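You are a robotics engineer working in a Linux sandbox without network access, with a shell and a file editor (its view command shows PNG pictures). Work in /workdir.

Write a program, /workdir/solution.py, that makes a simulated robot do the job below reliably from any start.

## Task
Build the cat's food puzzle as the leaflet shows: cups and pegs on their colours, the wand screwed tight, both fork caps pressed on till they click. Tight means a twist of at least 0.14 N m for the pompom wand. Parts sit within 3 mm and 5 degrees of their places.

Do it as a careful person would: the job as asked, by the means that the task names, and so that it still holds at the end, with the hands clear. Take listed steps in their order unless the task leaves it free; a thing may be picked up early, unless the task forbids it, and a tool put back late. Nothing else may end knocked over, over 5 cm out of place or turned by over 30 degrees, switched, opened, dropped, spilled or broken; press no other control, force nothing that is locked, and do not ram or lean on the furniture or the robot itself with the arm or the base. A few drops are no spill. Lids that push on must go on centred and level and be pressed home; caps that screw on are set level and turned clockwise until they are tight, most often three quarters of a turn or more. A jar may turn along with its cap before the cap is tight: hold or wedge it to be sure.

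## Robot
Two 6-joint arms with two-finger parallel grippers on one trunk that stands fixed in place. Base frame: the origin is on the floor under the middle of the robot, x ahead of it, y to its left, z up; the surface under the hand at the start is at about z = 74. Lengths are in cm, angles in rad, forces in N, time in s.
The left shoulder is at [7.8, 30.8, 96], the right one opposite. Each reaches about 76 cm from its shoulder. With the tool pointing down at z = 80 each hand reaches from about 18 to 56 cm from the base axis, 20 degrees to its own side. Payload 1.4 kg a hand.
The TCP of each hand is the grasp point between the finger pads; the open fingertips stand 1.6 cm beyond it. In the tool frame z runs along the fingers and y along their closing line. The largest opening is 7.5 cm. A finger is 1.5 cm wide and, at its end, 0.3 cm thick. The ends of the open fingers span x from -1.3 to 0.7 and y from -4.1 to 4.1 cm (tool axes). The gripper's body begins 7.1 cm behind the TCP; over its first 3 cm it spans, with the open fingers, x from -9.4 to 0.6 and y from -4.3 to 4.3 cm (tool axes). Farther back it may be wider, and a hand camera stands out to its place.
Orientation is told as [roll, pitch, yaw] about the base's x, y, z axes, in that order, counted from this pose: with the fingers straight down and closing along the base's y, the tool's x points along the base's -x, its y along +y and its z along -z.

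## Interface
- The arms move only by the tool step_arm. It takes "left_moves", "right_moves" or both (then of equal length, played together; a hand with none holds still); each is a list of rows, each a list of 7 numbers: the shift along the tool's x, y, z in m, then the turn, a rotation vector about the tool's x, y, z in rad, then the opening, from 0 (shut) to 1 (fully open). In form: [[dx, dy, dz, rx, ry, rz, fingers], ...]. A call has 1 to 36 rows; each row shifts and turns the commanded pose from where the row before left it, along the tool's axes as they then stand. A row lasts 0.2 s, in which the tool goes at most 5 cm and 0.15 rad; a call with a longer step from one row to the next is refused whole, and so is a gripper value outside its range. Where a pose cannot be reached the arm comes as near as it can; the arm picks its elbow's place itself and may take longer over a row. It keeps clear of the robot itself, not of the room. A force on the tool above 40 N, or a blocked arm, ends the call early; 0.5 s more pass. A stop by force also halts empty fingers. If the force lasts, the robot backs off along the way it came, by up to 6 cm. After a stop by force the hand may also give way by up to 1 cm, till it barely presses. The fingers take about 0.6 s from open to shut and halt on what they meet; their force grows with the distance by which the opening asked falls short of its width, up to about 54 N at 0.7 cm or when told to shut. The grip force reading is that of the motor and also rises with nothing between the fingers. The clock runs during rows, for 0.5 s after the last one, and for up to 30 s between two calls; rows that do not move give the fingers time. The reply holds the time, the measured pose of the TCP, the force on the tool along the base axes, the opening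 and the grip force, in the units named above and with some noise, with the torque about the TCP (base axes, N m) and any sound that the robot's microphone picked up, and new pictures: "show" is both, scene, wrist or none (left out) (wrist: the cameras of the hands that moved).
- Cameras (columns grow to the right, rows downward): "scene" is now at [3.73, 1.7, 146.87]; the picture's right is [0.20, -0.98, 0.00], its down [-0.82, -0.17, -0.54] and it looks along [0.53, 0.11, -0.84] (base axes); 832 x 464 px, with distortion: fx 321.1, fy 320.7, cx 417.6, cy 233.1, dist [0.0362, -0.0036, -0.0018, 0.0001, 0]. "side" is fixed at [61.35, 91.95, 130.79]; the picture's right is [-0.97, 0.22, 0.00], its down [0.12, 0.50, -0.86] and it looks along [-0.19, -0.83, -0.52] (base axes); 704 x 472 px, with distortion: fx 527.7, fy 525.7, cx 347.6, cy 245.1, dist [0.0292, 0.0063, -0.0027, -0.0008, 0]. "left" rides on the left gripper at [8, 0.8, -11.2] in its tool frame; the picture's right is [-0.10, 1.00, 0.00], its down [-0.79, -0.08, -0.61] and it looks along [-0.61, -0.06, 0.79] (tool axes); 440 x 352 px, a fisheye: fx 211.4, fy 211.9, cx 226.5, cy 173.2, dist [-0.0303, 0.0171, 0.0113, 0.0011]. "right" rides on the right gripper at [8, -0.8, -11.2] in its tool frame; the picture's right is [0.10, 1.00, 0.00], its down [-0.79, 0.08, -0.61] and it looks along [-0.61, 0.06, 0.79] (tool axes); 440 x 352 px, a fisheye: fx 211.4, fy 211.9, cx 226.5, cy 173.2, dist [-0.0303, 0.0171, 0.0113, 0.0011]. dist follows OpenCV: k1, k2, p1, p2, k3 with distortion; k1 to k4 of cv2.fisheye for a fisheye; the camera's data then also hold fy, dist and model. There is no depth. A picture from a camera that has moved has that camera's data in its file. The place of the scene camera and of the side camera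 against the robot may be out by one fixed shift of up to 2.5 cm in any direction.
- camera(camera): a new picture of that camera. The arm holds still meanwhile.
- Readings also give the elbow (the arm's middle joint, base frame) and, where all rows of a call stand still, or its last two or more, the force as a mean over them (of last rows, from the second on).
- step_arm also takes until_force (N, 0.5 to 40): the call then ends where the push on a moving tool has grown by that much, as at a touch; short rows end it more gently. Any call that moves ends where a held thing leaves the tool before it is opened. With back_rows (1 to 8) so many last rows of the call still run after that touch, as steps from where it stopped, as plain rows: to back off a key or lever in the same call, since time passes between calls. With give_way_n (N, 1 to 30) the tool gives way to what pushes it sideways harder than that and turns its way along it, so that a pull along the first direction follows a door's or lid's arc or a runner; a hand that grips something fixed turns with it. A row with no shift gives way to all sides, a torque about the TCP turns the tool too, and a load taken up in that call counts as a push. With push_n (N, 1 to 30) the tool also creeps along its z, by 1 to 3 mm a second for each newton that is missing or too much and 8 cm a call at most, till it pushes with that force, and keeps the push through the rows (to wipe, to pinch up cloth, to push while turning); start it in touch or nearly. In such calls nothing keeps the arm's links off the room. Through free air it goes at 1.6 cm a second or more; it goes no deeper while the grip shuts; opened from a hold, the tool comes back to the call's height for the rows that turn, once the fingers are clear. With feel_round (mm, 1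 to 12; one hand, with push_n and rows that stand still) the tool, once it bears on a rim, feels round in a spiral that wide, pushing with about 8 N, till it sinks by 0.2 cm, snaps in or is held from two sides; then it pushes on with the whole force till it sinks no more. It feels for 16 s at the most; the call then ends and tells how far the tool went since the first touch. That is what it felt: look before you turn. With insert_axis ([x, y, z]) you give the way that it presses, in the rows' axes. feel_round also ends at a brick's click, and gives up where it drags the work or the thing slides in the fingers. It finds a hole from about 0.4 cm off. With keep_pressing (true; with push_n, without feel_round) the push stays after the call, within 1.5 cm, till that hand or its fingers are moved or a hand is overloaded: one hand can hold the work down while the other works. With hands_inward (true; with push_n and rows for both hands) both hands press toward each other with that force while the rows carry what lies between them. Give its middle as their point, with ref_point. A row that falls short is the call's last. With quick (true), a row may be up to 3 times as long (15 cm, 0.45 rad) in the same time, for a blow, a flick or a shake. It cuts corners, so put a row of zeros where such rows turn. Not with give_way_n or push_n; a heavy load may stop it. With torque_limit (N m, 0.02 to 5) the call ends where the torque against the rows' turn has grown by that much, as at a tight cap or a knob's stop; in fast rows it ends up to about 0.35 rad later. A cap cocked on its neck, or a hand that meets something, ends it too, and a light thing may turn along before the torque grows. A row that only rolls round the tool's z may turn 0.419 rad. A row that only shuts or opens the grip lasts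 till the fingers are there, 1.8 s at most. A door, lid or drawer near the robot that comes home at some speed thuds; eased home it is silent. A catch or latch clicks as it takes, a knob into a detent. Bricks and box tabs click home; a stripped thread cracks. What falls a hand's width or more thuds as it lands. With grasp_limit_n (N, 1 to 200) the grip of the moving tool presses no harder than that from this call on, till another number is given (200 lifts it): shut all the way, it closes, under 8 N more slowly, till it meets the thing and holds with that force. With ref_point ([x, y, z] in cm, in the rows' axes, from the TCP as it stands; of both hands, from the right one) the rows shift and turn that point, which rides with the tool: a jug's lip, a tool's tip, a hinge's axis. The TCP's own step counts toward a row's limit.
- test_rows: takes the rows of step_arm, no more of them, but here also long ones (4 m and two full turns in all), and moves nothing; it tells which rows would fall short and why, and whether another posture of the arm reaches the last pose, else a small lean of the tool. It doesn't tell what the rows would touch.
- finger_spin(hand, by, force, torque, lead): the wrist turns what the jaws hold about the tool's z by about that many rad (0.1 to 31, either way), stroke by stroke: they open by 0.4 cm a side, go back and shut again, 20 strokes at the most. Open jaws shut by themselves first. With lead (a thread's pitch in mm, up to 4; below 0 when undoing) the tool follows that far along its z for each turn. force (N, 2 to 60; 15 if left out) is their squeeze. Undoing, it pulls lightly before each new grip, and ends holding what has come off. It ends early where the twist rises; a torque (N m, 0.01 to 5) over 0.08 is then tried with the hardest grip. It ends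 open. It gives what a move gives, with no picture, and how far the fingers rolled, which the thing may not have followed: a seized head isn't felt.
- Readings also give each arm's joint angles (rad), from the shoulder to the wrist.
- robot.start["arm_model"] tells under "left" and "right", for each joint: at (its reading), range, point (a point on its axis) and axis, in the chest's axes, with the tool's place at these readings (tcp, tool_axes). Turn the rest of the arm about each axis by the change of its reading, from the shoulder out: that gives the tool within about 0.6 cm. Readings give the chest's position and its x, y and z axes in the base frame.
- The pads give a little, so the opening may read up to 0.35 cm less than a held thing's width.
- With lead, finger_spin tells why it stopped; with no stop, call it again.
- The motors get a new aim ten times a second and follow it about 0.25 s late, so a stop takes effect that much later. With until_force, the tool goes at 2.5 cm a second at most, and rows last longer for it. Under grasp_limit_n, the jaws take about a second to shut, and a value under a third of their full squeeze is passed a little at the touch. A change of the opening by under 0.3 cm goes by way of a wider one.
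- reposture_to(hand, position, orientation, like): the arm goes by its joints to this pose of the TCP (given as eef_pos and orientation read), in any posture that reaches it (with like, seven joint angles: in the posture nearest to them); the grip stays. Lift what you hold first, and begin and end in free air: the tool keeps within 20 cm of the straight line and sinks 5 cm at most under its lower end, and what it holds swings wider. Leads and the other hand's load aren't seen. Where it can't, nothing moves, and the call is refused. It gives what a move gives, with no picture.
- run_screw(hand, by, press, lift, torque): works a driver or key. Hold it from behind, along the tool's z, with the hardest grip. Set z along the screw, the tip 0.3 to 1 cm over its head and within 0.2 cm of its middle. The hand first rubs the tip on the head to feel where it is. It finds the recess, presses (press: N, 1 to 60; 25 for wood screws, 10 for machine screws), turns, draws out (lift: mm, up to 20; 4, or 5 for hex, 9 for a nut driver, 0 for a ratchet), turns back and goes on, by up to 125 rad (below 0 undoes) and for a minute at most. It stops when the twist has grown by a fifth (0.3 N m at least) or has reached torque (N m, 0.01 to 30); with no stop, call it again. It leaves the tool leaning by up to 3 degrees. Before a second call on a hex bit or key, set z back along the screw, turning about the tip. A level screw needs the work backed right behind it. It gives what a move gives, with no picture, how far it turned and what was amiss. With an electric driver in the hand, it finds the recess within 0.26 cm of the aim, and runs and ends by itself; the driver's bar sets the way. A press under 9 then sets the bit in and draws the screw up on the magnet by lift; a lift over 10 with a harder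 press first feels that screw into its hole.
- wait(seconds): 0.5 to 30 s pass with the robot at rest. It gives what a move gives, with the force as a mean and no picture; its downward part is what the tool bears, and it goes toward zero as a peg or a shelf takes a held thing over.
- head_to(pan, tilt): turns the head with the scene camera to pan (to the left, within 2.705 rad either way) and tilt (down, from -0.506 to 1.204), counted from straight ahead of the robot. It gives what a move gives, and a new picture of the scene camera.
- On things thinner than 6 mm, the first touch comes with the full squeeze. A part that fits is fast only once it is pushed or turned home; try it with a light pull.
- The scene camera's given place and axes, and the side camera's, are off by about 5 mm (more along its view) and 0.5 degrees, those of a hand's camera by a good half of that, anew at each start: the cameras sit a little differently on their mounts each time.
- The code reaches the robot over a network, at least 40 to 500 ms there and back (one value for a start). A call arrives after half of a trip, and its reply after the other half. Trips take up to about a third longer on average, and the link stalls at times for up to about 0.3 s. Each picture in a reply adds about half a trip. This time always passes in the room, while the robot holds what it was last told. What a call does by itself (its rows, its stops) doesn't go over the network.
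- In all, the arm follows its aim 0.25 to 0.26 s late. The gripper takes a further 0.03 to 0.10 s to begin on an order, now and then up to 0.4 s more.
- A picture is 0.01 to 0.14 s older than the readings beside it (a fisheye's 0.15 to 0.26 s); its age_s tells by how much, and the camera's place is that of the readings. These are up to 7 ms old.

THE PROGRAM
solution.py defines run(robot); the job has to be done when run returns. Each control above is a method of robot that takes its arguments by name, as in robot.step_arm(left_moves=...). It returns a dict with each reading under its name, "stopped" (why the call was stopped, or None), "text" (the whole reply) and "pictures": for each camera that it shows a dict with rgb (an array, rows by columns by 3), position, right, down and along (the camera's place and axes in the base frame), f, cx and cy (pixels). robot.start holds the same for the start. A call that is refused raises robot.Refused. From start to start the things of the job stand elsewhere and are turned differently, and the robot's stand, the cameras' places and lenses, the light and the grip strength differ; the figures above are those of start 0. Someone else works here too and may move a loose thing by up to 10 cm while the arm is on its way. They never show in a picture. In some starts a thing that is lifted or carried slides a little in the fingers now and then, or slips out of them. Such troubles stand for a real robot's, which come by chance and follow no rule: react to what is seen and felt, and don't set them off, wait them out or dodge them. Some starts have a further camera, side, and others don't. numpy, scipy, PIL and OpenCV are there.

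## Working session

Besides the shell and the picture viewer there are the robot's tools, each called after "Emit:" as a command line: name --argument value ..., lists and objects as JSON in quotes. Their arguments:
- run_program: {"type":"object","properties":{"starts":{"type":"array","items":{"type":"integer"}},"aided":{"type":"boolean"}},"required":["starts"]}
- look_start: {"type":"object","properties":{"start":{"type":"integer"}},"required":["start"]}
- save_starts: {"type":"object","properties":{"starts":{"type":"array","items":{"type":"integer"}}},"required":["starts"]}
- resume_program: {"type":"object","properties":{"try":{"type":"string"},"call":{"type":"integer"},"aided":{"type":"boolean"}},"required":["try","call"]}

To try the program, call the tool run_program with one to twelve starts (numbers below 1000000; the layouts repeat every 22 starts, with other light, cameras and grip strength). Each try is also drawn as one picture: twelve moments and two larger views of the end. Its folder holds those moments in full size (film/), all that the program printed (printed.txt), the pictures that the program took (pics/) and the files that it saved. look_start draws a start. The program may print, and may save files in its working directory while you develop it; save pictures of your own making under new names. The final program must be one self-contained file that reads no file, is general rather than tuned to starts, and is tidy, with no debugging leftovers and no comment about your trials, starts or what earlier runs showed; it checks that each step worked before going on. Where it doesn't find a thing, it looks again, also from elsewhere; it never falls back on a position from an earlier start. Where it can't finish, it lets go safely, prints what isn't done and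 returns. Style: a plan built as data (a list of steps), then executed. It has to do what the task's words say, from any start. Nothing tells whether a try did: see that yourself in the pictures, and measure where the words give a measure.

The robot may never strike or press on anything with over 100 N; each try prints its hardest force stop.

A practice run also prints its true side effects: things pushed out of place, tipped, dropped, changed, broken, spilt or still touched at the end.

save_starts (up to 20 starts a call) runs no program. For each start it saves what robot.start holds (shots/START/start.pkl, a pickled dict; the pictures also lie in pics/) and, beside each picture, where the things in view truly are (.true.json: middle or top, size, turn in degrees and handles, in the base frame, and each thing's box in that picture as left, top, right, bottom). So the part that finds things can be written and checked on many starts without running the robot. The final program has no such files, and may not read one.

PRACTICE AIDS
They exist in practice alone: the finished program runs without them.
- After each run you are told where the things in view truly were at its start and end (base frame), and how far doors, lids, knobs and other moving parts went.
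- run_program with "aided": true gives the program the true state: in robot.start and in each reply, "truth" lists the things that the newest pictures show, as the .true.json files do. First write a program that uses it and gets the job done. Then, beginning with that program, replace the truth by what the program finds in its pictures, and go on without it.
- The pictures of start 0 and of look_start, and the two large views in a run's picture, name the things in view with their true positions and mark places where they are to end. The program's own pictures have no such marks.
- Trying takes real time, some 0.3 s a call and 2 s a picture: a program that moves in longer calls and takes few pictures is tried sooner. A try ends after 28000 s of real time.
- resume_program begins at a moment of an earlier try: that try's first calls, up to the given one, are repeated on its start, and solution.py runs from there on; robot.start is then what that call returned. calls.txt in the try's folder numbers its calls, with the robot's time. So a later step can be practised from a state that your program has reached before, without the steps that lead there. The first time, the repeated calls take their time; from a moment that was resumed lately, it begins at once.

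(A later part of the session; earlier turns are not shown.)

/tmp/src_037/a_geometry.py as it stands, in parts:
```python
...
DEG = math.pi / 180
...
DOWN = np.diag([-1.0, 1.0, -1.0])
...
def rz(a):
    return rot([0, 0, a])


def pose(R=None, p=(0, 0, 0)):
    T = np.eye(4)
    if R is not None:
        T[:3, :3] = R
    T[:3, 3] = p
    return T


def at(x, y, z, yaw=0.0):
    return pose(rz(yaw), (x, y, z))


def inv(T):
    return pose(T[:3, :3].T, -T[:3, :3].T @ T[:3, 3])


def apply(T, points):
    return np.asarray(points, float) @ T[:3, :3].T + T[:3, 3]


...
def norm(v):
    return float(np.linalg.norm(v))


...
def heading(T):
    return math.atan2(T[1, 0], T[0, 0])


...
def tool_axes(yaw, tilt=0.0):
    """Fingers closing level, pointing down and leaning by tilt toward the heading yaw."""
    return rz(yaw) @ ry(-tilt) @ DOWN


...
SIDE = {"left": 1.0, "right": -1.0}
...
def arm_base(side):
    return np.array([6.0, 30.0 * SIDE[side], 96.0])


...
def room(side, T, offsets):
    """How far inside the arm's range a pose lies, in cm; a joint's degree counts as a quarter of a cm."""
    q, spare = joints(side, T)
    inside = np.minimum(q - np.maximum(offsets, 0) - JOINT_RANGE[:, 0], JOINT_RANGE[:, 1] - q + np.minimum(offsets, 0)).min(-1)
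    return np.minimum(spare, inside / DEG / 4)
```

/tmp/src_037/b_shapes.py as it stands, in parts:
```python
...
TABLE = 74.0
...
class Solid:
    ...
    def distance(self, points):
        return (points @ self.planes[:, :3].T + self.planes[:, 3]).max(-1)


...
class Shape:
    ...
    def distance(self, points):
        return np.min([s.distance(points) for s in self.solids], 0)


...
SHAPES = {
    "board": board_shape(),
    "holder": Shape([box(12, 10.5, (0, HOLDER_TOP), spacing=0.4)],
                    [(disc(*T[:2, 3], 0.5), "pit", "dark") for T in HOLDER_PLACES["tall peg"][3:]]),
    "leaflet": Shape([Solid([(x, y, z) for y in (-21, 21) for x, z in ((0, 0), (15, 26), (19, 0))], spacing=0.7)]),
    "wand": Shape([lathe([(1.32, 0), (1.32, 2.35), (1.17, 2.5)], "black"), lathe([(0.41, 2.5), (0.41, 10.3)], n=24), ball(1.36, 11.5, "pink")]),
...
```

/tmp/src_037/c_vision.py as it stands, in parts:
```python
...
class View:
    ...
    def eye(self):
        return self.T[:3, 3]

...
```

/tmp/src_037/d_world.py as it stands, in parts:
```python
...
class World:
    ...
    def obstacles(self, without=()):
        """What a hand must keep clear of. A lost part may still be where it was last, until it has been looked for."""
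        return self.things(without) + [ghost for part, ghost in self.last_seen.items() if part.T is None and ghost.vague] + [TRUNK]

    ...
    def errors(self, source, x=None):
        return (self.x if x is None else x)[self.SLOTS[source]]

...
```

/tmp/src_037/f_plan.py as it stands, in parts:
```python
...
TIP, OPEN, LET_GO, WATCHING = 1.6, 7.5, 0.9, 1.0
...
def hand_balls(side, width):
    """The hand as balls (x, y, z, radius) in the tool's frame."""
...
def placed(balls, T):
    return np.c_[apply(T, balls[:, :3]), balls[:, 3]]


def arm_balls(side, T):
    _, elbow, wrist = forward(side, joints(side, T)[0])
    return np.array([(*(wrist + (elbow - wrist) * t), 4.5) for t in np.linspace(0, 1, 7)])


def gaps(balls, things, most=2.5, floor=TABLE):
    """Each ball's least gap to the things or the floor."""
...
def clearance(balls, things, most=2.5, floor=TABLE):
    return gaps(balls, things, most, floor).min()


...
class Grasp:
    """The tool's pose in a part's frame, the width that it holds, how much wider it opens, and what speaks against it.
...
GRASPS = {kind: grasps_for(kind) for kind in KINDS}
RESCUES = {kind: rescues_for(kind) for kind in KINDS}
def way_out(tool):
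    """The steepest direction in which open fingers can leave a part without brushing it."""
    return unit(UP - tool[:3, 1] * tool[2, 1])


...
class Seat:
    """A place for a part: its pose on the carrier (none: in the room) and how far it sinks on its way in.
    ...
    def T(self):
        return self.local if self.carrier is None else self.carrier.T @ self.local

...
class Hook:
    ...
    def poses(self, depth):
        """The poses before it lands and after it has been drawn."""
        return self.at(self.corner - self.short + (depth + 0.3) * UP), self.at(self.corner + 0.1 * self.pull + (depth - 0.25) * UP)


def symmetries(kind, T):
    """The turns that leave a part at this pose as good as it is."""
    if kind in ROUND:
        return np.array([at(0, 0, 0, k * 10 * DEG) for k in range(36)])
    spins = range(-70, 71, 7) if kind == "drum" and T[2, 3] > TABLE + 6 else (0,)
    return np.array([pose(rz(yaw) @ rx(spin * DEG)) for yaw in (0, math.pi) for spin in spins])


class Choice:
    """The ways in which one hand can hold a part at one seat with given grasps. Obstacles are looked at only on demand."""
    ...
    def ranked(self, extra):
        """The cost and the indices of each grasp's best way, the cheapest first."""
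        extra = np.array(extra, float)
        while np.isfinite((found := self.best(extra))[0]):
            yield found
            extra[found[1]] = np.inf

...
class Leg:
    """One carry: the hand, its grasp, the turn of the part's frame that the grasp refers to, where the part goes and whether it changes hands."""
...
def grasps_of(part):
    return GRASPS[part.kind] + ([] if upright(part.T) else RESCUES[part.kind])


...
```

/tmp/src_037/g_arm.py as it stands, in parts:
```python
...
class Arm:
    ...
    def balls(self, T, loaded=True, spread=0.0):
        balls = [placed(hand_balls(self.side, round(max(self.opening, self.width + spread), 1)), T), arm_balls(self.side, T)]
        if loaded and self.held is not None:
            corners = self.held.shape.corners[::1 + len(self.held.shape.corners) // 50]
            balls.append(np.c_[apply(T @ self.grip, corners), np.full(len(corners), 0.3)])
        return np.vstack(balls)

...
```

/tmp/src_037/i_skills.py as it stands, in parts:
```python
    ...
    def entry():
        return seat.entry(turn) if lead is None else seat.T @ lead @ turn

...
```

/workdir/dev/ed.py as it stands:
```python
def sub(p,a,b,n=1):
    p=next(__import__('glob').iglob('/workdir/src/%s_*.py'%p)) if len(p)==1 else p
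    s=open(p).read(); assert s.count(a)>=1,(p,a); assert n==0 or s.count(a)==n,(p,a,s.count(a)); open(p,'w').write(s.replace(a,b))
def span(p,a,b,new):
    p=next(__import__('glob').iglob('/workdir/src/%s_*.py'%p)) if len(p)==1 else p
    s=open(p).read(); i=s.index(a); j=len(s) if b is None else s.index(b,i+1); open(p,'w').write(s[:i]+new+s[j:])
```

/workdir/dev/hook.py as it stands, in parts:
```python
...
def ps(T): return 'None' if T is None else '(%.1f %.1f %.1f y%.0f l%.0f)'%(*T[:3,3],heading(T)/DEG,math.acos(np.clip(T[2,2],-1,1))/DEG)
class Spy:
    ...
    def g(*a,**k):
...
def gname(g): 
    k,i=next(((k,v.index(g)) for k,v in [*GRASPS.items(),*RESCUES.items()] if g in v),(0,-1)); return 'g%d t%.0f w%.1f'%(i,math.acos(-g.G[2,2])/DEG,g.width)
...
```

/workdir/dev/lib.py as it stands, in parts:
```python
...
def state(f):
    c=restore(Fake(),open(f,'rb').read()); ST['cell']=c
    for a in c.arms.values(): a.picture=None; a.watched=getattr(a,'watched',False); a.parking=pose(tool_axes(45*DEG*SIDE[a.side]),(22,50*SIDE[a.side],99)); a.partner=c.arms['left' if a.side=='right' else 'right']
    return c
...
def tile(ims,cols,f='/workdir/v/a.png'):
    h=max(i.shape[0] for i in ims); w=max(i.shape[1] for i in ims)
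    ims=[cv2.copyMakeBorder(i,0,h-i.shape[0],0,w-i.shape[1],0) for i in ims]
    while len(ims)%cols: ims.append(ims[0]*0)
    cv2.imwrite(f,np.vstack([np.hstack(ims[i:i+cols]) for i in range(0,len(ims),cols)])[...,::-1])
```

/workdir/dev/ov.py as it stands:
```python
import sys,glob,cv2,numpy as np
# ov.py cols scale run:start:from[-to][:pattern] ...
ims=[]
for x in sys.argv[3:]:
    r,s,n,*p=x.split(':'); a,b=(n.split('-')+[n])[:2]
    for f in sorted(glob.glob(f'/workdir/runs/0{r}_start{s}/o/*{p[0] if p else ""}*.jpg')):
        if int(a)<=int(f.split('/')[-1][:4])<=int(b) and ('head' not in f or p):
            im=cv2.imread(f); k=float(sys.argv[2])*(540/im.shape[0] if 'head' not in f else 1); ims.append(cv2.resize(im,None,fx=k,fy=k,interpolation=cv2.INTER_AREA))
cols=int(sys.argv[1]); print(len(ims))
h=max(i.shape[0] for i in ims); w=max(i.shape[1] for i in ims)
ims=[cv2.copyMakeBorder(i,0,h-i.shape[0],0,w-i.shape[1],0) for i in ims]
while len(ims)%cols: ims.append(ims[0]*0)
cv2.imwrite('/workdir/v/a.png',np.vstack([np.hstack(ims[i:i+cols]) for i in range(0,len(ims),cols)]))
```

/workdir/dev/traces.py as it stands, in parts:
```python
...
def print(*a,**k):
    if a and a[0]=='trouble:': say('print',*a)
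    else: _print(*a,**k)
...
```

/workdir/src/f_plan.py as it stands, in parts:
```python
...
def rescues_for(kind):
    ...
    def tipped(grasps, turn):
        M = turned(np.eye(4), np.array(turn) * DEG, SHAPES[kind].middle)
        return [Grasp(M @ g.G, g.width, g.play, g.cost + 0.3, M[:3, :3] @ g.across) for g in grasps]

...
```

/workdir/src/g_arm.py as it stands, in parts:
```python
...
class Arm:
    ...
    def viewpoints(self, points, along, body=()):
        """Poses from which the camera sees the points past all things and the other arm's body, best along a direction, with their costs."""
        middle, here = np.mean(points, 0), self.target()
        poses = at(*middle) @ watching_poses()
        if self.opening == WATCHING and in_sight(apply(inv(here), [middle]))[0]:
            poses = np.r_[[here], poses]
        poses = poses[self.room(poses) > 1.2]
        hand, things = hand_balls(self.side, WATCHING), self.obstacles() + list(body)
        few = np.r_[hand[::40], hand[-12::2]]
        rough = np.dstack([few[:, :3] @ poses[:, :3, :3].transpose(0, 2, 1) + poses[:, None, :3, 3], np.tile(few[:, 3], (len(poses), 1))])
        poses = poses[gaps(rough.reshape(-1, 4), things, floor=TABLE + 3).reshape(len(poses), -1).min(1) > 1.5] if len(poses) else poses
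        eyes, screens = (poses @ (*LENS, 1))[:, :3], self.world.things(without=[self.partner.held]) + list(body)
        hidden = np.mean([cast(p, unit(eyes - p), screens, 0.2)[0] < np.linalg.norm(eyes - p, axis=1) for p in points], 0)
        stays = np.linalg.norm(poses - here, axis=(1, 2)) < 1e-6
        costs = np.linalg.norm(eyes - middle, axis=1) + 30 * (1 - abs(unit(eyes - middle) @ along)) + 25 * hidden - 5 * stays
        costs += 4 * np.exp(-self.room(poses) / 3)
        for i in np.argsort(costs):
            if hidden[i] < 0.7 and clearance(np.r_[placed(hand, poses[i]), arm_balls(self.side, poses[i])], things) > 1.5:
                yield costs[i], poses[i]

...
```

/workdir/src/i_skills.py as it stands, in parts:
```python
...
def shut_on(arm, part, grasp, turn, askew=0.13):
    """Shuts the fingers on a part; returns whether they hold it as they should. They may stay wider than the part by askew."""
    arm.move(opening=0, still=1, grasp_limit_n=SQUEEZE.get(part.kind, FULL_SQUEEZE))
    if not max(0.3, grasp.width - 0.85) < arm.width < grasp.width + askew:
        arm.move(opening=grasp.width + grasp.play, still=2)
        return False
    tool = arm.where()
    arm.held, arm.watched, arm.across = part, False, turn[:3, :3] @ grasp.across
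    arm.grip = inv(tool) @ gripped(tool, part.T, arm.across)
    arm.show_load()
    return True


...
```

View /workdir/v/a.png

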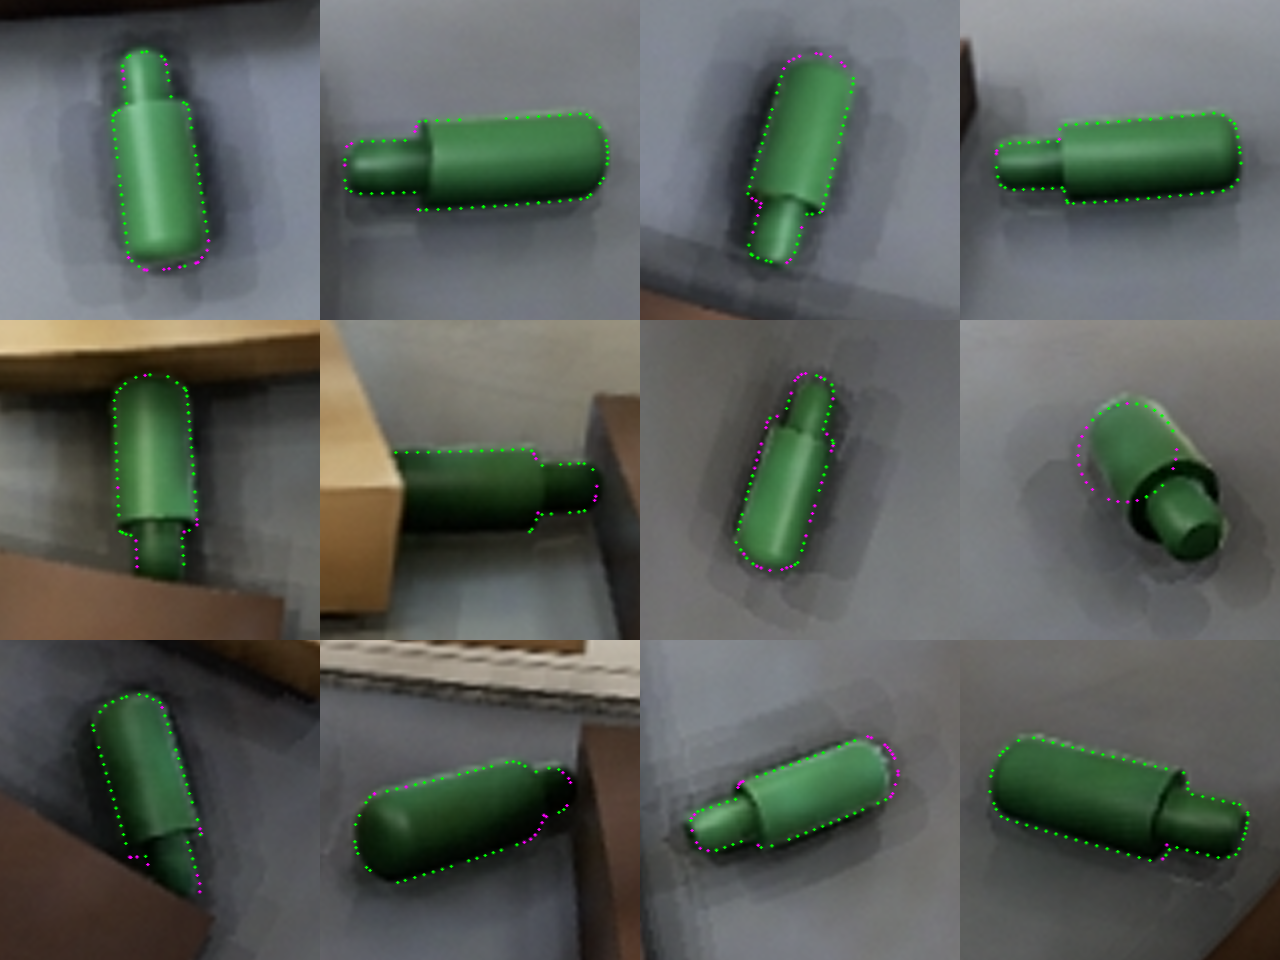

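```bash
cd /workdir; sed -n 1,94p src/f_plan.py; sed -n 216,440p src/f_plan.py
```

```text
# ----------------------------------------------------------------------------- grasps and routes

TIP, OPEN, LET_GO, WATCHING = 1.6, 7.5, 0.9, 1.0
LENS, LENS_TILT = np.array([8.0, 0.0, -11.1]), 0.66
SLENDER = ("wand", "fork", "fence", "short peg", "tall peg")


@functools.cache
def hand_balls(side, width):
    """The hand as balls (x, y, z, radius) in the tool's frame."""
    balls = []
    for z in np.arange(TIP - 0.1, -5.3, -0.5):
        thick = np.interp(-z, (-1.6, 0.5, 2.5, 4.4, 5.3), (0.3, 0.6, 1.3, 2.1, 2.9))
        back = np.interp(-z, (-1.6, 0.5, 2.5, 4.4, 5.3), (-0.6, -2.2, -3.8, -6.2, -7.4))
        r = min(0.3, thick / 4)
        balls += [(x, s * (width / 2 + y), z, r) for x in np.linspace(back + r, 0.65 - r, round(1.8 - 1.3 * back))
                  for y in (r, thick - r) for s in (-1, 1)]
    for z, half in ((-5.8, max(4.3, width / 2 + 3)), (-6.7, max(4.3, width / 2 + 3)), (-7.8, 4.3), (-9.4, 4.3)):
        balls += [(x, y, z, 0.5) for x in np.linspace(-8.9, 0.15, 11) for y in np.linspace(0.5 - half, half - 0.5, 10)
                  if z > -6 or abs(y) > half - 0.6 or abs(x + 4.4) > 4.4]
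    balls += [(-4.4, 0, z, 3.5) for z in (-11, -13.5, -16, -19)] + [(x, 0, -19.5, 4.0) for x in (-7.5, -10)]
    balls += [(x, 0.1 * x * SIDE[side], -12.5, 1.1) for x in (0, 1.7, 3.4, 5.1, 6.5)]
    camera = pose(ry(-LENS_TILT), (8.8, 0.8 * SIDE[side], -12.2))
    balls += [(*apply(camera, corner), 0.75) for corner in itertools.product((-0.7, 0.7), repeat=3)]
    return np.array(balls, float)


def placed(balls, T):
    return np.c_[apply(T, balls[:, :3]), balls[:, 3]]


def arm_balls(side, T):
    _, elbow, wrist = forward(side, joints(side, T)[0])
    return np.array([(*(wrist + (elbow - wrist) * t), 4.5) for t in np.linspace(0, 1, 7)])


def gaps(balls, things, most=2.5, floor=TABLE):
    """Each ball's least gap to the things or the floor."""
    least = np.minimum(most, balls[:, 2] - balls[:, 3] - floor)
    low, high = (balls[:, :3] - balls[:, 3:]).min(0), (balls[:, :3] + balls[:, 3:]).max(0)
    for thing in things:
        middle, within = thing.middle, thing.shape.radius + thing.berth + most
        if norm(middle - np.clip(middle, low, high)) < within:
            near = np.flatnonzero(np.linalg.norm(balls[:, :3] - middle, axis=1) - balls[:, 3] < within)
            if len(near):
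                gap = thing.shape.distance(apply(inv(thing.T), balls[near, :3])) - balls[near, 3] - thing.berth
                least[near] = np.minimum(least[near], gap)
    return least


def clearance(balls, things, most=2.5, floor=TABLE):
    return gaps(balls, things, most, floor).min()


def in_sight(points):
    """Whether points, given in the tool's frame, show well in the hand's camera, beside the fingers when these are nearly shut."""
    rays = unit(points - LENS)
    across, down, ahead = (rays @ ry(-LENS_TILT))[:, [1, 0, 2]].T
    return (abs(across) < 0.9 * ahead) & (abs(down) < 0.65 * ahead) & ((down > 0.2 * ahead) | (abs(across) > 0.42 * ahead - 0.5 * down))


@functools.cache
def watching_poses():
    """Poses of the tool from which its camera has the origin in sight, from all round."""
    poses = []
    for slope, far, aside, tilt, roll in np.random.default_rng(0).uniform((0.4, 14, -1.1, -0.2, -0.5), (1.25, 30, 1.1, 1.3, 0.5), (1100, 5)):
        R = tool_axes(aside, tilt) @ rz(roll)
        T = pose(R, -far * ry(slope)[:, 0] - R @ LENS)
        if in_sight(inv(T)[None, :3, 3])[0]:
            poses.append(T)
    return np.array([at(0, 0, 0, bearing * DEG) @ T for bearing in range(0, 360, 20) for T in poses])


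@dataclass(eq=False)
class Grasp:
    """The tool's pose in a part's frame, the width that it holds, how much wider it opens, and what speaks against it.

    across is the part's direction that the shutting fingers bring into line with theirs."""
    G: np.ndarray
    width: float
    play: float
    cost: float = 0.0
    across: np.ndarray = None


def fan(yaw, point, width, play, cost=0.0, tilts=(-30, -15, 0, 10, 20, 30, 37, 44, 50, 55, 60), back=0.5, spin=0, skew=0):
    """Grasps round one closing line. The point lies between the pads, by back nearer to their ends than the TCP."""
    across = rx(np.clip(spin, -30, 30) * DEG) @ tool_axes(yaw * DEG)[:, 1]
    return [Grasp(pose(rx(spin * DEG) @ tool_axes((yaw + skew) * DEG, t * DEG), point) @ at(0, 0, -back), width, play, cost, across)
            for t in tilts]


def grasps_for(kind):
    """The grasps for a part that stands upright."""

class Choice:
    """The ways in which one hand can hold a part at one seat with given grasps. Obstacles are looked at only on demand."""

    def __init__(self, world, side, kind, seat, grasps, things):
        self.side, self.kind, self.grasps, self.things = side, kind, grasps, things
        self.offsets, self.play = world.errors(side)[:6], LET_GO if seat.depth else OPEN
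        self.surface = seat.T[2, 3] + seat.depth if seat.depth else 0.0
        self.variants = seat.T @ symmetries(kind, seat.T)
        self.tools = self.variants[None] @ np.array([g.G for g in grasps])[:, None]
        self.via = [seat.T @ M @ inv(seat.T) for M in seat.via]
        self.strain = self.strains(np.eye(4))
        self.hindrance = np.full(self.strain.shape, np.nan)

    def strains(self, move):
        """How awkward each way is for the arm if the seat is first moved like this."""
        tools = move @ self.tools
        spare = np.min([room(self.side, move @ M @ self.tools, self.offsets) for M in [np.eye(4), at(0, 0, 4.5)] + self.via], 0)
        lean, slant = np.arccos(np.clip(-tools[..., 2, 2], -1, 1)), abs(tools[..., 2, 1])
        askew = joints(self.side, tools)[0][..., 4:] - (math.pi / 2, 0)
        blind = np.maximum(0, self.surface + 4.5 - (tools @ (*LENS, 1))[..., 2])
        strain = 4 * np.exp(-np.maximum(spare, 0) / 1.2) + 0.6 * lean**2 + 0.1 * np.sum(askew**2, -1) + slant + 0.4 * blind
        return np.where((spare > 0.1) & (slant < 0.9), strain, np.inf)

    def bounds(self):
        return (self.strain + np.nan_to_num(self.hindrance, posinf=np.inf)).min(1)

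    def best(self, extra=0.0, strain=None):
        """The least cost, given an extra cost for each grasp, with the indices of its grasp and its variant."""
        strain = (self.strain if strain is None else strain) + np.reshape(extra, (-1, 1))
        while True:
            costs = strain + np.nan_to_num(self.hindrance, posinf=np.inf)
            g, s = np.unravel_index(costs.argmin(), costs.shape)
            if np.isinf(costs[g, s]) or not np.isnan(self.hindrance[g, s]):
                return costs[g, s], g, s
            grasp, tool = self.grasps[g], self.tools[g, s]
            hand = placed(hand_balls(self.side, round(grasp.width + min(grasp.play, self.play), 1)), tool)
            shut = placed(hand_balls(self.side, round(grasp.width, 1)), tool)
            if np.isfinite(self.strain[g, s]):
                hand = np.vstack([hand, arm_balls(self.side, tool)])
            swept = [hand + (*h * way_out(tool), 0) for h in (0, 1.5, 3.5, 6)] + [placed(shut, M) for M in self.via]
            gap = clearance(np.vstack(swept), self.things, 1.2)
            self.hindrance[g, s] = 3 * math.exp(-gap / 0.3) if gap > 0.08 else np.inf

    def ranked(self, extra):
        """The cost and the indices of each grasp's best way, the cheapest first."""
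        extra = np.array(extra, float)
        while np.isfinite((found := self.best(extra))[0]):
            yield found
            extra[found[1]] = np.inf

    def variant(self, g):
        return self.variants[self.best(np.where(np.arange(len(self.grasps)) == g, 0, np.inf))[2]]


def is_free(world, seat, part):
    """Whether a part has room at a seat."""
    corners = apply(seat.T, part.shape.corners)
    others = [p for p in world.parts if p is not part and p.T is not None]
    loose = [p for p in others if p.carrier is None and not upright(p.T)]
    return all(norm((p.T - seat.T)[:3, 3]) > 1.0 for p in others) and clearance(np.c_[corners, np.zeros(len(corners))], loose, floor=0) > 0


def free_spots(world, part):
    """Free places on the table, well apart, each with the room that is left round a part there."""
    spots = np.array([(x, y, TABLE + 1) for x in range(27, 62, 3) for y in range(-42, 52, 3)], float)
    rooms = np.min([t.shape.distance(apply(inv(t.T), spots)) for t in world.things(without=[part])], 0) - min(part.shape.radius, 5.5)
    taken = []
    for i in np.argsort(abs(spots[:, 1]) - 5 * np.minimum(rooms, 4)):
        if rooms[i] > 1.5 and all(norm(spots[i, :2] - p) > 8 for p, _ in taken) and len(taken) < 16:
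            taken.append((spots[i, :2], rooms[i]))
    return taken


def resting_places(world, part):
    """Where a part can be put down on its way: free holes and slots, and free parts of the table."""
    seats = [Seat(T, world.holder, HOLDER_TOP - T[2, 3], 1.0) for T in HOLDER_PLACES.get(part.kind.replace("short", "tall"), ())]
    if "peg" in part.kind:
        seats += [Seat(at(*p, SUNK), world.board, 1.2, 1.0) for holes in PEG_HOLES.values() for p in holes]
    if part.kind in ("fork", "fence"):
        seats += [Seat(at(*p, SUNK), world.board, 1.2, 1.0) for p in (FORK_SLOTS if part.kind == "fork" else FENCE_SLOTS)]
    topples, yaws = part.kind in SLENDER, (0,) if part.kind in ROUND else range(0, 180, 30)
    return [seat for seat in seats if is_free(world, seat, part)] + [
        Seat(standing(part.kind, *spot, yaw * DEG), cost=1.0 + 4 * topples + 3 / free) for spot, free in free_spots(world, part) for yaw in yaws]


@functools.cache
def meeting_poses(side):
    """Poses in which a hand may hold out a part for the other."""
    samples = np.random.default_rng(0).uniform((28, -10, 87, -0.6, 0, -2), (48, 10, 100, 2.0, 1.9, 2), (2500, 6))
    poses = np.array([pose(tool_axes(-SIDE[side] * yaw, tilt) @ rz(roll), (x, y, z)) for x, y, z, yaw, tilt, roll in samples])
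    return poses[np.minimum(room(side, poses, np.zeros(6)), room(side, poses @ at(0, 0, -5), np.zeros(6))) > 3]


@dataclass
class Meeting:
    """A hand-over: the part's pose, the grasp of the hand that takes it with the turn that it refers to, and where the part goes next."""
    T: np.ndarray
    grasp: Grasp
    turn: np.ndarray
    seat: Seat


def place_to_meet(world, part, side, hold, tool, width):
    """Where one hand can hold out a part for the other to take it with the tool at this pose on it: the cost and the part's pose."""
    other, things = OTHER[side], world.obstacles(without=[part])
    givers = meeting_poses(side)
    takers = givers @ inv(hold.G) @ tool
    spare = np.min([room(other, takers @ at(0, 0, -back), world.errors(other)[:6]) for back in (0, 6)], 0)
    apart = np.linalg.norm(((givers - takers) @ (-4.4, 0, -24, 1))[:, :2], axis=1)
    costs = 3 * np.exp(-spare / 3) + 0.04 * (givers[:, 2, 3] - 87) + 3 * np.exp(-(apart - 14) / 5)
    for i in np.argsort(np.where(spare > 1.5, costs, np.inf))[:min(12, np.sum(spare > 1.5))]:
        giver = np.r_[placed(hand_balls(side, round(hold.width + 1.5, 1)), givers[i]), arm_balls(side, givers[i])]
        taker = np.r_[placed(hand_balls(other, round(width, 1)), takers[i]), arm_balls(other, takers[i])]
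        limbs = [whole_arm(s, T, width)[-2:] for s, T in ((other, takers[i]), (side, givers[i]))]
        if clearance(np.r_[giver, taker], things, 3.5) > 3 and min(clearance(giver, limbs[0]), clearance(taker, limbs[1])) > 0.5:
            return costs[i], givers[i] @ inv(hold.G)
    return np.inf, None


def best_meeting(world, part, side, holds, seats):
    """The cheapest hand-over from a hand with one of the holds, each a cost and a grasp, on the way to one of the seats.

    Returns the cost, the hold's grasp and the meeting."""
    other, grasps, things, best = OTHER[side], GRASPS[part.kind], world.obstacles(without=[part]), (np.inf, None, None)
    takes = [(cost + seat.cost, grasps[g], seat) for seat in seats
             for cost, g, _ in itertools.islice(Choice(world, other, part.kind, seat, grasps, things).ranked([g.cost for g in grasps]), 14)]
    takes = {grasp: (cost, grasp, seat) for cost, grasp, seat in sorted(takes, key=lambda entry: -entry[0])}.values()
    for (first, hold), (second, grasp, seat) in sorted(itertools.product(holds, takes), key=lambda pair: pair[0][0] + pair[1][0]):
        if first + second + 0.8 > best[0]:
            break
        width = grasp.width + grasp.play + 0.6
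        giver = whole_hand(hold.G, hold.width, 0.0)
        leaving = [t for back in (0, 2.5) for t in whole_hand(hold.G @ at(0, 0, -back), hold.width + 1.2, 0.0)]
        for turn in symmetries(part.kind, np.eye(4))[::3 if part.kind in ROUND else 1]:
            tool = turn @ grasp.G
            gap = clearance(placed(hand_balls(other, round(grasp.width, 1)), tool), leaving, 1.2, -np.inf)
            if gap > 0.25:
                coming = np.vstack([placed(hand_balls(other, round(width, 1)), tool @ at(0, 0, -back)) for back in (0, 2.5, 5)])
                gap = min(gap, clearance(coming, giver, 1.2, -np.inf))
            if gap > 0.25 and first + second + 3 * math.exp(-gap / 0.4) < best[0]:
                cost, T = place_to_meet(world, part, side, hold, tool, width)
                best = min(best, (first + second + 3 * math.exp(-gap / 0.4) + cost, hold, Meeting(T, grasp, turn, seat)), key=lambda entry: entry[0])
    return best


@dataclass
class Leg:
    """One carry: the hand, its grasp, the turn of the part's frame that the grasp refers to, where the part goes and whether it changes hands."""
    side: str
    grasp: Grasp
    turn: np.ndarray
    seat: Seat
    handed: bool = False


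def grasps_of(part):
    return GRASPS[part.kind] + ([] if upright(part.T) else RESCUES[part.kind])


def route_by_hand_over(world, part, goal, shunned):
    """The cheapest way to bring a part to its seat, or else to a resting place, with a change of hands: its cost and its leg."""
    grasps, things, holds, best = grasps_of(part), world.obstacles(without=[part]), {}, (np.inf, [])
    for side in SIDE:
        choice = Choice(world, side, part.kind, Seat(part.T), grasps, things)
        ways = itertools.islice(choice.ranked([g.cost + 2 * shunned.count((side, g)) for g in grasps]), 14)
        holds[side] = {grasps[g]: (cost, inv(part.T) @ choice.variants[s]) for cost, g, s in ways}
    for fee, seats in ((4.0, lambda: [goal]), (7.0, lambda: [] if upright(part.T) else resting_places(world, part)[:24])):
        for side in SIDE:
            if holds[side] and fee + 2 < best[0]:
                cost, grasp, meeting = best_meeting(world, part, side, [(c, g) for g, (c, _) in holds[side].items()], seats())
                if fee + cost < best[0]:
                    best = (fee + cost, [Leg(side, grasp, holds[side][grasp][1], meeting.seat, True)])
    return best


def route(world, part, goal, shunned=(), carries=(1, 2, 3)):
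    """The cheapest way to bring a part to its seat in so many carries: its cost and its legs."""
    grasps, things = grasps_of(part), world.obstacles(without=[part])
    seats, choices = [Seat(part.T), goal], []
    penalty = np.array([[g.cost + 2 * shunned.count((side, g)) for g in grasps] for side in SIDE]).ravel()
    best = (np.inf, [])
    for count in carries:
        if best[0] < 3.0 * count - 1:
            break
        if count > 1 and len(seats) == 2:
            seats += resting_places(world, part)
        choices += [[Choice(world, side, part.kind, seat, grasps, things) for side in SIDE] for seat in seats[len(choices):]]
        table = np.array([np.concatenate([c.bounds() for c in pair]) for pair in choices])
        stay = np.array([np.inf, np.inf] + [seat.cost for seat in seats[2:]])
        while True:
            first, last = (table + table[0] + penalty).min(1) + stay, (table + table[1] + penalty).min(1) + stay
            if count == 1:
                stops = []
            elif count == 2:
                stops = [np.argmin(first + last - np.where(np.isinf(stay), 0, stay))]
            else:
                a, b = np.argsort(first)[:30], np.argsort(last)[:30]
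                middle = (table[a, None] + table[b] + penalty).min(2)
                i, j = np.unravel_index((first[a, None] + last[b] + middle).argmin(), middle.shape)
                stops = [a[i], b[j]]
            path, total, legs, before = [0, *stops, 1], stay[stops].sum(), [], table.copy()
            for start, end in zip(path, path[1:]):
                costs = before[start] + before[end] + penalty
                total += costs.min()
                hand, g = divmod(costs.argmin(), len(grasps))
                for node in (end, start):
                    variant = choices[node][hand].variant(g)
                    table[node, costs.argmin()] = choices[node][hand].bounds()[g]
                legs.append(Leg(list(SIDE)[hand], grasps[g], inv(seats[start].T) @ variant, seats[end]))
            if total >= best[0]:
                break
            if np.array_equal(table, before):
                best = (total, legs)
                break
    return best


# ----------------------------------------------------------------------------- where the board should lie

BOARD_GYRATION = 10.5
PINCHES = [Seat(at(u, -9.6, BOARD_TOP + 0.15, math.pi)) for u, _ in CUP_WELLS.values()]
PINCH_GRASPS = [Grasp(pose(tool_axes(0, t * DEG)) @ at(0, 0, -0.5), 1.8, 1.8) for t in (0, 10, 20, 30)]
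```

```bash
cd /workdir; cat > /tmp/t.py <<'E'
exec(open('/workdir/dev/lib.py').read())
for s,n,kind in((83,339,'short peg'),(82,289,'cap'),(77,533,'short peg'),(70,611,'short peg'),(87,231,'fork'),(69,569,'short peg')):
    c=state('/workdir/runs/037_start%d/st/%04d.pkl'%(s,n)); w=c.world
    for p in [p for p in w.parts if p.kind==kind and not p.fitted]:
        print(s,ps(p.T),'' if p.T is None else (p.middle,p.T[:3,2]))
        if p.T is None: continue
        G=grasps_of(p)
        for side in SIDE:
            ch=Choice(w,side,kind,Seat(p.T),G,w.obstacles(without=[p]))
            print('  ',side,'reachable',np.isfinite(ch.strain).any(1).sum(),'of',len(G),'free',[(gname(G[g]),round(cost,1)) for cost,g,_ in itertools.islice(ch.ranked([g.cost for g in G]),5)])
E
python3 /tmp/t.py; grep -n -B1 -A14 '^def room' src/a_geometry.py; grep -n 'JOINT_RANGE =' -A2 src/a_geometry.py; grep -n -A4 'def tool_axes' src/a_geometry.py;  grep -n -A8 'def obstacles' src/d_world.py
```

```text
83 (77.9 -11.0 74.0 y1 l0) (array([ 77.92, -11.02,  76.25]), array([0., 0., 1.]))
   left reachable 0 of 25 free []
   right reachable 2 of 25 free []
82 (71.9 56.8 74.0 y165 l0) (array([71.92, 56.81, 74.75]), array([0., 0., 1.]))
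   left reachable 0 of 31 free []
   right reachable 0 of 31 free []
77 (65.8 -20.6 74.7 y51 l88) (array([ 64.19, -19.02,  74.81]), array([-0.73,  0.68,  0.04]))
   left reachable 1 of 68 free []
   right reachable 47 of 68 free []
70 (65.1 -47.2 74.8 y108 l90) (array([ 66.83, -45.71,  74.78]), array([0.75, 0.66, 0.  ]))
   left reachable 0 of 68 free []
   right reachable 27 of 68 free []
87 (53.8 10.7 75.6 y147 l92) (array([52.03,  7.48, 75.51]), array([-0.49, -0.87, -0.04]))
   left reachable 39 of 97 free []
   right reachable 18 of 97 free []
69 (49.3 39.1 78.0 y-16 l146) (array([50.23, 38.27, 76.17]), array([ 0.41, -0.37, -0.83]))
   left reachable 27 of 68 free []
   right reachable 0 of 68 free []
166-
167:def room(side, T, offsets):
168-    """How far inside the arm's range a pose lies, in cm; a joint's degree counts as a quarter of a cm."""
169-    q, spare = joints(side, T)
170-    inside = np.minimum(q - np.maximum(offsets, 0) - JOINT_RANGE[:, 0], JOINT_RANGE[:, 1] - q + np.minimum(offsets, 0)).min(-1)
171-    return np.minimum(spare, inside / DEG / 4)
172-
173-
123:JOINT_RANGE = np.array([[-2.58, 3.01], [-1.53, 2.05], [0.035, 3.05], [-1.535, 1.535], [0.035, 3.1], [-2.059, 2.059]])
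124-UPPER_ARM, FOREARM, FOREARM_BEND = 26.4, math.hypot(24.5, 6.0), math.atan2(6.0, 24.5)
125-FLANGE = np.array([[0, 0, 1], [0, 1, 0], [-1, 0, 0.0]])
114:def tool_axes(yaw, tilt=0.0):
115-    """Fingers closing level, pointing down and leaning by tilt toward the heading yaw."""
116-    return rz(yaw) @ ry(-tilt) @ DOWN
117-
118-
57:    def obstacles(self, without=()):
58-        """What a hand must keep clear of. A lost part may still be where it was last, until it has been looked for."""
59-        return self.things(without) + [ghost for part, ghost in self.last_seen.items() if part.T is None and ghost.vague] + [TRUNK]
60-
61-    def arrange(self):
62-        for base in self.bases:
63-            yaw, x, y = self.x[self.SLOTS[base.kind]]
64-            base.T = at(x, y, TABLE, yaw)
65-        for part in self.parts:
```

```bash
cd /workdir; sed -n 119,166p src/a_geometry.py; cat > /tmp/t.py <<'E'
exec(open('/workdir/dev/lib.py').read())
for s,n,kind,side in((83,339,'short peg','right'),(82,289,'cap','left')):
    c=state('/workdir/runs/037_start%d/st/%04d.pkl'%(s,n)); w=c.world
    p=[p for p in w.parts if p.kind==kind and not p.fitted][0]; b=arm_base(side); d=(p.middle-b)*(1,1,0); yaw=math.atan2(d[1],d[0]); print(s,'r',norm(d),'offsets',w.errors(side)[:6]/DEG, 'long axis vs radial',(heading(p.T)+math.pi/2-yaw)/DEG%180)
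    for h in (0.4,1.0,1.6,2.5,3.5,4.2):
        row=[]
        for roll in (0,15,30,45,60,90,110):
            best=(0,0)
            for t in range(40,90):
              for sg in(1,-1):
                R=tool_axes(yaw,t*DEG)@rz(sg*roll*DEG); T=pose(R,p.middle*(1,1,0)+(0,0,TABLE+h))@at(0,0,-TIP)
                if clearance(placed(hand_balls(side,2.6 if roll<50 else 0.),T),[])>0.1: best=max(best,(room(side,T,w.errors(side)[:6])+20,t))
            row.append('%5.1f t%d'%(best[0]-20,best[1]))
        print('  tip h',h,*row)
E
python3 /tmp/t.py
```

```text
# ----------------------------------------------------------------------------- kinematics

SIDE = {"left": 1.0, "right": -1.0}
OTHER = {"left": "right", "right": "left"}
JOINT_RANGE = np.array([[-2.58, 3.01], [-1.53, 2.05], [0.035, 3.05], [-1.535, 1.535], [0.035, 3.1], [-2.059, 2.059]])
UPPER_ARM, FOREARM, FOREARM_BEND = 26.4, math.hypot(24.5, 6.0), math.atan2(6.0, 24.5)
FLANGE = np.array([[0, 0, 1], [0, 1, 0], [-1, 0, 0.0]])


def arm_base(side):
    return np.array([6.0, 30.0 * SIDE[side], 96.0])


def forward(side, q):
    """The tool's pose at these joint angles, and the places of the elbow and the wrist."""
    s = SIDE[side]
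    R = rz(-s * q[0])
    elbow = arm_base(side) + R @ [2, 0, 0] + R @ ry(q[1]) @ [0, 0, UPPER_ARM]
    R = R @ ry(q[1] + q[2] - math.pi / 2)
    wrist = elbow + R @ [24.5, 0, 6.0]
    R = R @ ry(q[3])
    hand = wrist + R @ [7.4, 0, 0]
    R = R @ rz(s * (q[4] - math.pi / 2)) @ rx(-s * q[5])
    return pose(R @ FLANGE, hand + R @ [16.63, 0, -4.4]), elbow, wrist


def joints(side, T):
    """Joint angles for one tool pose or a stack of them, and the reach to spare in cm."""
    s = SIDE[side]
    y, z = T[..., :3, 1], T[..., :3, 2]
    w = T[..., :3, 3] - 4.4 * T[..., :3, 0] - 16.63 * z - arm_base(side)
    swing = np.arctan2(w[..., 1], w[..., 0])
    c, n = np.cos(swing), np.sin(swing)
    aside = np.arcsin(np.clip(c * z[..., 1] - n * z[..., 0], -1, 1))
    pitch = np.arctan2(-z[..., 2], c * z[..., 0] + n * z[..., 1])
    out = np.hypot(w[..., 0], w[..., 1]) - 2 - 7.4 * np.cos(pitch)
    high = w[..., 2] + 7.4 * np.sin(pitch)
    span = np.hypot(out, high)
    bend = np.arccos(np.clip((span**2 - UPPER_ARM**2 - FOREARM**2) / (2 * UPPER_ARM * FOREARM), -1, 1))
    shoulder = np.arctan2(out, high) - np.arctan2(FOREARM * np.sin(bend), UPPER_ARM + FOREARM * np.cos(bend))
    elbow = bend + FOREARM_BEND
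    y_out, y_side = c * y[..., 0] + n * y[..., 1], c * y[..., 1] - n * y[..., 0]
    y_along = np.cos(pitch) * y_out - np.sin(pitch) * y[..., 2]
    roll = np.arctan2(np.sin(pitch) * y_out + np.cos(pitch) * y[..., 2], np.cos(aside) * y_side - np.sin(aside) * y_along)
    q = np.stack([-s * swing, shoulder, elbow, pitch - shoulder - elbow + math.pi / 2, math.pi / 2 + s * aside, -s * roll], -1)
    return q, UPPER_ARM + FOREARM - span


83 r 74.37834177040867 offsets [0.3  0.02 0.2  0.35 0.79 2.1 ] long axis vs radial 76.46945632987246
  tip h 0.4 -20.0 t0 -20.0 t0 -20.0 t0 -20.0 t0 -20.0 t0   0.7 t61  -2.5 t43
  tip h 1.0  -2.4 t55  -2.0 t56  -5.7 t44 -20.0 t0   1.2 t68   1.3 t65  -0.6 t50
  tip h 1.6  -1.7 t57  -1.4 t58  -0.4 t61   0.8 t66   1.7 t72   1.7 t69   0.1 t53
  tip h 2.5  -0.8 t60  -0.5 t61   0.3 t64   1.4 t69   2.2 t77   2.1 t75   1.3 t59
  tip h 3.5   0.0 t63   0.3 t64   1.3 t68   2.1 t73   2.5 t81   2.4 t76   2.1 t65
  tip h 4.2   0.8 t66   1.0 t67   1.7 t70   2.5 t76   2.7 t81   2.6 t76   2.4 t67
82 r 71.16122721228665 offsets [-0.35  0.12  1.24  3.07  0.99 -0.09] long axis vs radial 52.95778307872786
  tip h 0.4 -20.0 t0 -20.0 t0 -20.0 t0 -20.0 t0 -20.0 t0   3.8 t61   0.7 t43
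  tip h 1.0   0.9 t55   1.2 t56  -2.5 t44 -20.0 t0   4.3 t68   4.4 t65   2.6 t50
  tip h 1.6   1.5 t57   1.8 t58   2.8 t61   4.0 t66   4.9 t72   4.8 t69   2.7 t51
  tip h 2.5   2.4 t60   2.7 t61   3.5 t64   4.6 t69   5.3 t77   5.2 t74   2.7 t50
  tip h 3.5   3.2 t63   3.5 t64   4.4 t68   5.3 t73   5.6 t80   5.5 t75   2.7 t50
  tip h 4.2   4.0 t66   4.2 t67   4.9 t70   5.7 t76   5.8 t80   5.7 t76   2.7 t50
```

```bash
cd /workdir; python3 - <<'E'
exec(open('/workdir/dev/ed.py').read())
sub('f','''    across is the part's direction that the shutting fingers bring into line with theirs."""''','''    across is the part's direction that the shutting fingers bring into line with theirs. They may end narrower than the width by slack."""''')
sub('f','''    across: np.ndarray = None


def fan''','''    across: np.ndarray = None
    slack: float = 0.85


def fan''')
sub('i','max(0.3, grasp.width - 0.85)','max(0.3, grasp.width - grasp.slack)')
sub('f','''        return [Grasp(M @ g.G, g.width, g.play, g.cost + 0.3, M[:3, :3] @ g.across) for g in grasps]''','''        return [Grasp(M @ g.G, g.width, g.play, g.cost + 0.3, M[:3, :3] @ g.across) for g in grasps]''')
sub('f','''def placed(balls, T):
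    return np.c_[apply(T, balls[:, :3]), balls[:, 3]]
''','''def placed(balls, T):
    return np.c_[apply(T, balls[:, :3]), balls[:, 3]]


def least_gaps(balls, poses, things, floor=TABLE):
    """For each of many poses, the least gap that some balls have there."""
    if not len(poses):
        return np.zeros(0)
    middles = balls[:, :3] @ poses[:, :3, :3].transpose(0, 2, 1) + poses[:, None, :3, 3]
    return gaps(np.c_[middles.reshape(-1, 3), np.tile(balls[:, 3], len(poses))], things, floor=floor).reshape(len(poses), -1).min(1)
''')
span('g','        few = np.r_[hand[::40]','        eyes, screens','''        poses = poses[least_gaps(np.r_[hand[::40], hand[-12::2]], poses, things, TABLE + 3) > 1.5]
''')
sub('f','''# ----------------------------------------------------------------------------- where the board should lie
''','''@functools.cache
def filling(kind):
    """Points that fill a part, those of them that lie along its core, and the directions in which it lies flat between the pads."""
    solids, corners = SHAPES[kind].solids, SHAPES[kind].corners
    points = np.random.default_rng(0).uniform(corners.min(0), corners.max(0), (20000, 3))
    depths = -np.array([solid.distance(points) for solid in solids])
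    core = (depths > np.maximum(0.22, 0.72 * depths.max(1, keepdims=True))).any(0)
    flats = np.array([turn[:3, :3] @ g.across for turn in symmetries(kind, np.eye(4)) for g in GRASPS[kind] + RESCUES[kind]])
    return points[depths.max(0) > 0][:1500], points[core], np.unique(flats.round(3), axis=0)


def makeshift_route(world, part, goal, shunned):
    """Any grasp, however askew, with which a part can be taken to where it is easier to get at: its cost and its leg."""
    things, (points, core, flats) = world.obstacles(without=[part]), filling(part.kind)
    dice, best, n = np.random.default_rng(len(shunned)), (np.inf, []), 30000
    for side in SIDE:
        aside, lean, roll, x, z = dice.uniform((-1, -0.4, -1, -0.5, 0.1), (1, 1.25, 1, 0.1, 1.2), (n, 5)).T
        yaw = math.atan2(*(part.middle - arm_base(side))[1::-1]) + 2 * aside**3
        tools, held = np.tile(np.eye(4), (n, 1, 1)), apply(part.T, core[dice.integers(len(core), size=n)])
        tools[:, :3, :3] = Rotation.from_euler("ZYZ", np.c_[yaw, -lean, 2 * roll**3]).as_matrix() @ DOWN
        tools[:, :3, 3] = held - x[:, None] * tools[:, :3, 0] - z[:, None] * tools[:, :3, 2]
        spare = np.min([room(side, at(0, 0, lift) @ tools, world.errors(side)[:6]) for lift in (0, 4.5)], 0)
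        along = abs(tools[:, :3, 1] @ part.T[:3, :3] @ flats.T)
        skew, slant = np.arccos(np.clip(along.max(1), 0, 1)), abs(tools[:, 2, 1])
        costs = (skew / (35 * DEG)) ** 2 + 0.3 * np.linalg.norm(held - part.middle, axis=1) + 2 * np.exp(-abs(spare) / 0.5) + z**2 + slant
        order = np.argsort(costs)[((spare > 0.1) & (skew < 60 * DEG) & (slant < 0.7))[np.argsort(costs)]]
        hand = hand_balls(side, 2.5)
        order = order[least_gaps(np.r_[hand[:10], hand[10::50], hand[-8:]], tools[order], things) > -0.1]
        for i in order[:500]:
            if costs[i] > best[0]:
                break
            local = apply(inv(tools[i]) @ part.T, points)
            between_pads = local[(local[:, 2] < TIP + 0.3) & (local[:, 0] < 0.9) & (local[:, 0] > 0.85 * local[:, 2] - 2.2), 1]
            width, tool = round(np.ptp(between_pads) + 0.1, 1), tools[i] @ at(0, (between_pads.max() + between_pads.min()) / 2, 0)
            hand = np.vstack([placed(hand_balls(side, round(width + 1.0, 1)), tool), arm_balls(side, tool)])
            gap = clearance(np.vstack([hand + (*h * way_out(tool), 0) for h in (0, 1.5, 3.5, 6)]), things + [part], 1.0)
            if gap > 0.08 and width < OPEN - 1.0:
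                grasp = Grasp(inv(part.T) @ tool, width, 1.0, across=flats[along[i].argmax()], slack=width)
                best = min(best, (costs[i] + 3 * math.exp(-gap / 0.3), [Leg(side, grasp, np.eye(4), None)]), key=lambda entry: entry[0])
    return 12.0 + best[0], best[1]


# ----------------------------------------------------------------------------- where the board should lie
''')
E
cat > /tmp/t.py <<'E'
exec(open('/workdir/dev/lib.py').read())
for s,n,kind in((83,339,'short peg'),(82,289,'cap'),(77,533,'short peg'),(77,21+8,'short peg'),(70,611,'short peg'),(87,231,'fork'),(69,861-2,'short peg')):
    f=[f for f in sorted(glob.glob('/workdir/runs/037_start%d/st/*.pkl'%s)) if int(f[-8:-4])>=n][0]
    c=state(f); w=c.world
    for p in [p for p in w.parts if p.kind==kind and not p.fitted and p.T is not None]:
        t=time.process_time(); cost,legs=makeshift_route(w,p,None,[]); print(s,ps(p.T),'%.1f cpu %.1f'%(cost,time.process_time()-t),end=' ')
        for l in legs:
            T=p.T@l.grasp.G; print(l.side,'w',l.grasp.width,'lean %.0f slant %.0f skew %.0f'%(math.acos(-T[2,2])/DEG,math.asin(T[2,1])/DEG,math.acos(abs(l.grasp.G[:3,1]@l.grasp.across))/DEG),'tip',apply(l.grasp.G,(0,0,TIP)),'room %.1f'%c.arms[l.side].room(T),end='')
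        print()
E
python3 /tmp/t.py; cat dev/fall.py
```

```text
83 (77.9 -11.0 74.0 y1 l0) 16.1 cpu 0.7 right w 2.3 lean 66 slant 33 skew 33 tip [ 0.76 -0.22  3.42] room 0.4
82 (71.9 56.8 74.0 y165 l0) 17.6 cpu 0.5 left w 4.3 lean 54 slant 0 skew 36 tip [-0.18 -0.14  0.63] room 0.3
77 (65.8 -20.6 74.7 y51 l88) 15.6 cpu 2.7 right w 2.0 lean 39 slant -0 skew 13 tip [0.33 0.04 2.11] room 3.7
77 (38.4 -22.4 74.0 y6 l0) 12.5 cpu 9.5 right w 1.7 lean 1 slant -0 skew 1 tip [-0.4  -0.32  0.92] room 13.1
77 (62.0 -6.5 74.1 y-86 l19) 13.7 cpu 3.7 left w 1.8 lean 54 slant 0 skew 11 tip [0.5  0.56 3.56] room 3.2
70 (65.1 -47.2 74.8 y108 l90) 16.9 cpu 1.0 right w 2.2 lean 44 slant -2 skew 32 tip [0.23 0.16 1.18] room 5.1
87 (53.8 10.7 75.6 y147 l92) inf cpu 2.3 
69 (51.2 -16.5 74.7 y28 l88) 13.9 cpu 9.3 right w 1.7 lean 1 slant 0 skew 5 tip [0.32 0.09 2.83] room 6.0
exec(open('/workdir/dev/feas.py').read().split("if __name__")[0])
rng=np.random.default_rng(int(sys.argv[1]))
def rest(kind,R,xy,z=TABLE):
    sh=SHAPES[kind]; hull=ConvexHull(sh.corners); com=sh.middle
    d=R.T@-UP
    eq=np.unique(np.round(hull.equations,4),axis=0)
    # stable faces: com projects inside
    ok=[e for e in eq if (hull.equations[:,:3]@(com-(e[:3]@com+e[3])*e[:3])+hull.equations[:,3]).max()<2e-3 and 
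        (lambda P:len(P)>=3 and np.ptp(P,axis=0).max()>0.9)(sh.corners[abs(sh.corners@e[:3]+e[3])<3e-3])]
    e=max(ok,key=lambda e:e[:3]@d/(-(e[:3]@com+e[3])))
    R=rot(aligning(R@e[:3],-UP))@R
    T=pose(R,np.r_[xy,0]-R@com); return raised(T,z-apply(T,sh.corners)[:,2].min())
for kind in sys.argv[2].split(','):
  kind=kind.replace('_',' ')
  for k in range(6):
    L=rng.choice([0,1,3,5,6,8,9,13]); c=state('/workdir/dev/L/%04d.pkl'%L); w=c.world
    jobs=None
    for step in PLAN:
        for place in step.places:
            p=next(p for p in w.parts if place.takes(p) and not p.fitted)
            if place.kind==kind: break
            p.put(w.board.T@place.local,w.board); p.fitted=place
        if place.kind==kind: break
    while True:
        xy=rng.uniform((28,-35),(58,35)); T=rest(kind,Rotation.random(random_state=rng).as_matrix(),xy)
        if min(t.shape.distance(apply(inv(t.T),apply(T,p.shape.corners))).min() for t in w.things([p]))>0.3: break
    p.put(T); 
    for q in w.parts:
        if q.kind==kind and q is not p and not q.fitted: q.T=None; q.carrier=None
    out=[]
    for _ in range(4):
        t0=time.process_time(); pl,part,leg=next_carry(c,[place]); dt=time.process_time()-t0
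        if leg is None: out.append('NONE(%.0f)'%dt); break
        out.append('%s %s%s->%s(%.0f)'%(leg.side[0],gname_(leg.grasp) if 0 else 't%.0f'%(angle((p.T@leg.turn@leg.grasp.G)[:3,2],-UP)/DEG),'H'*leg.handed,'goal' if leg.seat.local is place.local else 'rest',dt))
        p.put(leg.seat.T,leg.seat.carrier)
        if leg.seat.local is place.local: break
    print(kind,L,ps(T),np.round(T[2,:3],1),out,flush=True)
```

```bash
cd /workdir; python3 dev/ov.py 2 0.7 37:87:223-231:fallen 37:85:495-512:fallen 37:84:158:fallen 37:70:330-338:fallen
```

```text
7
```

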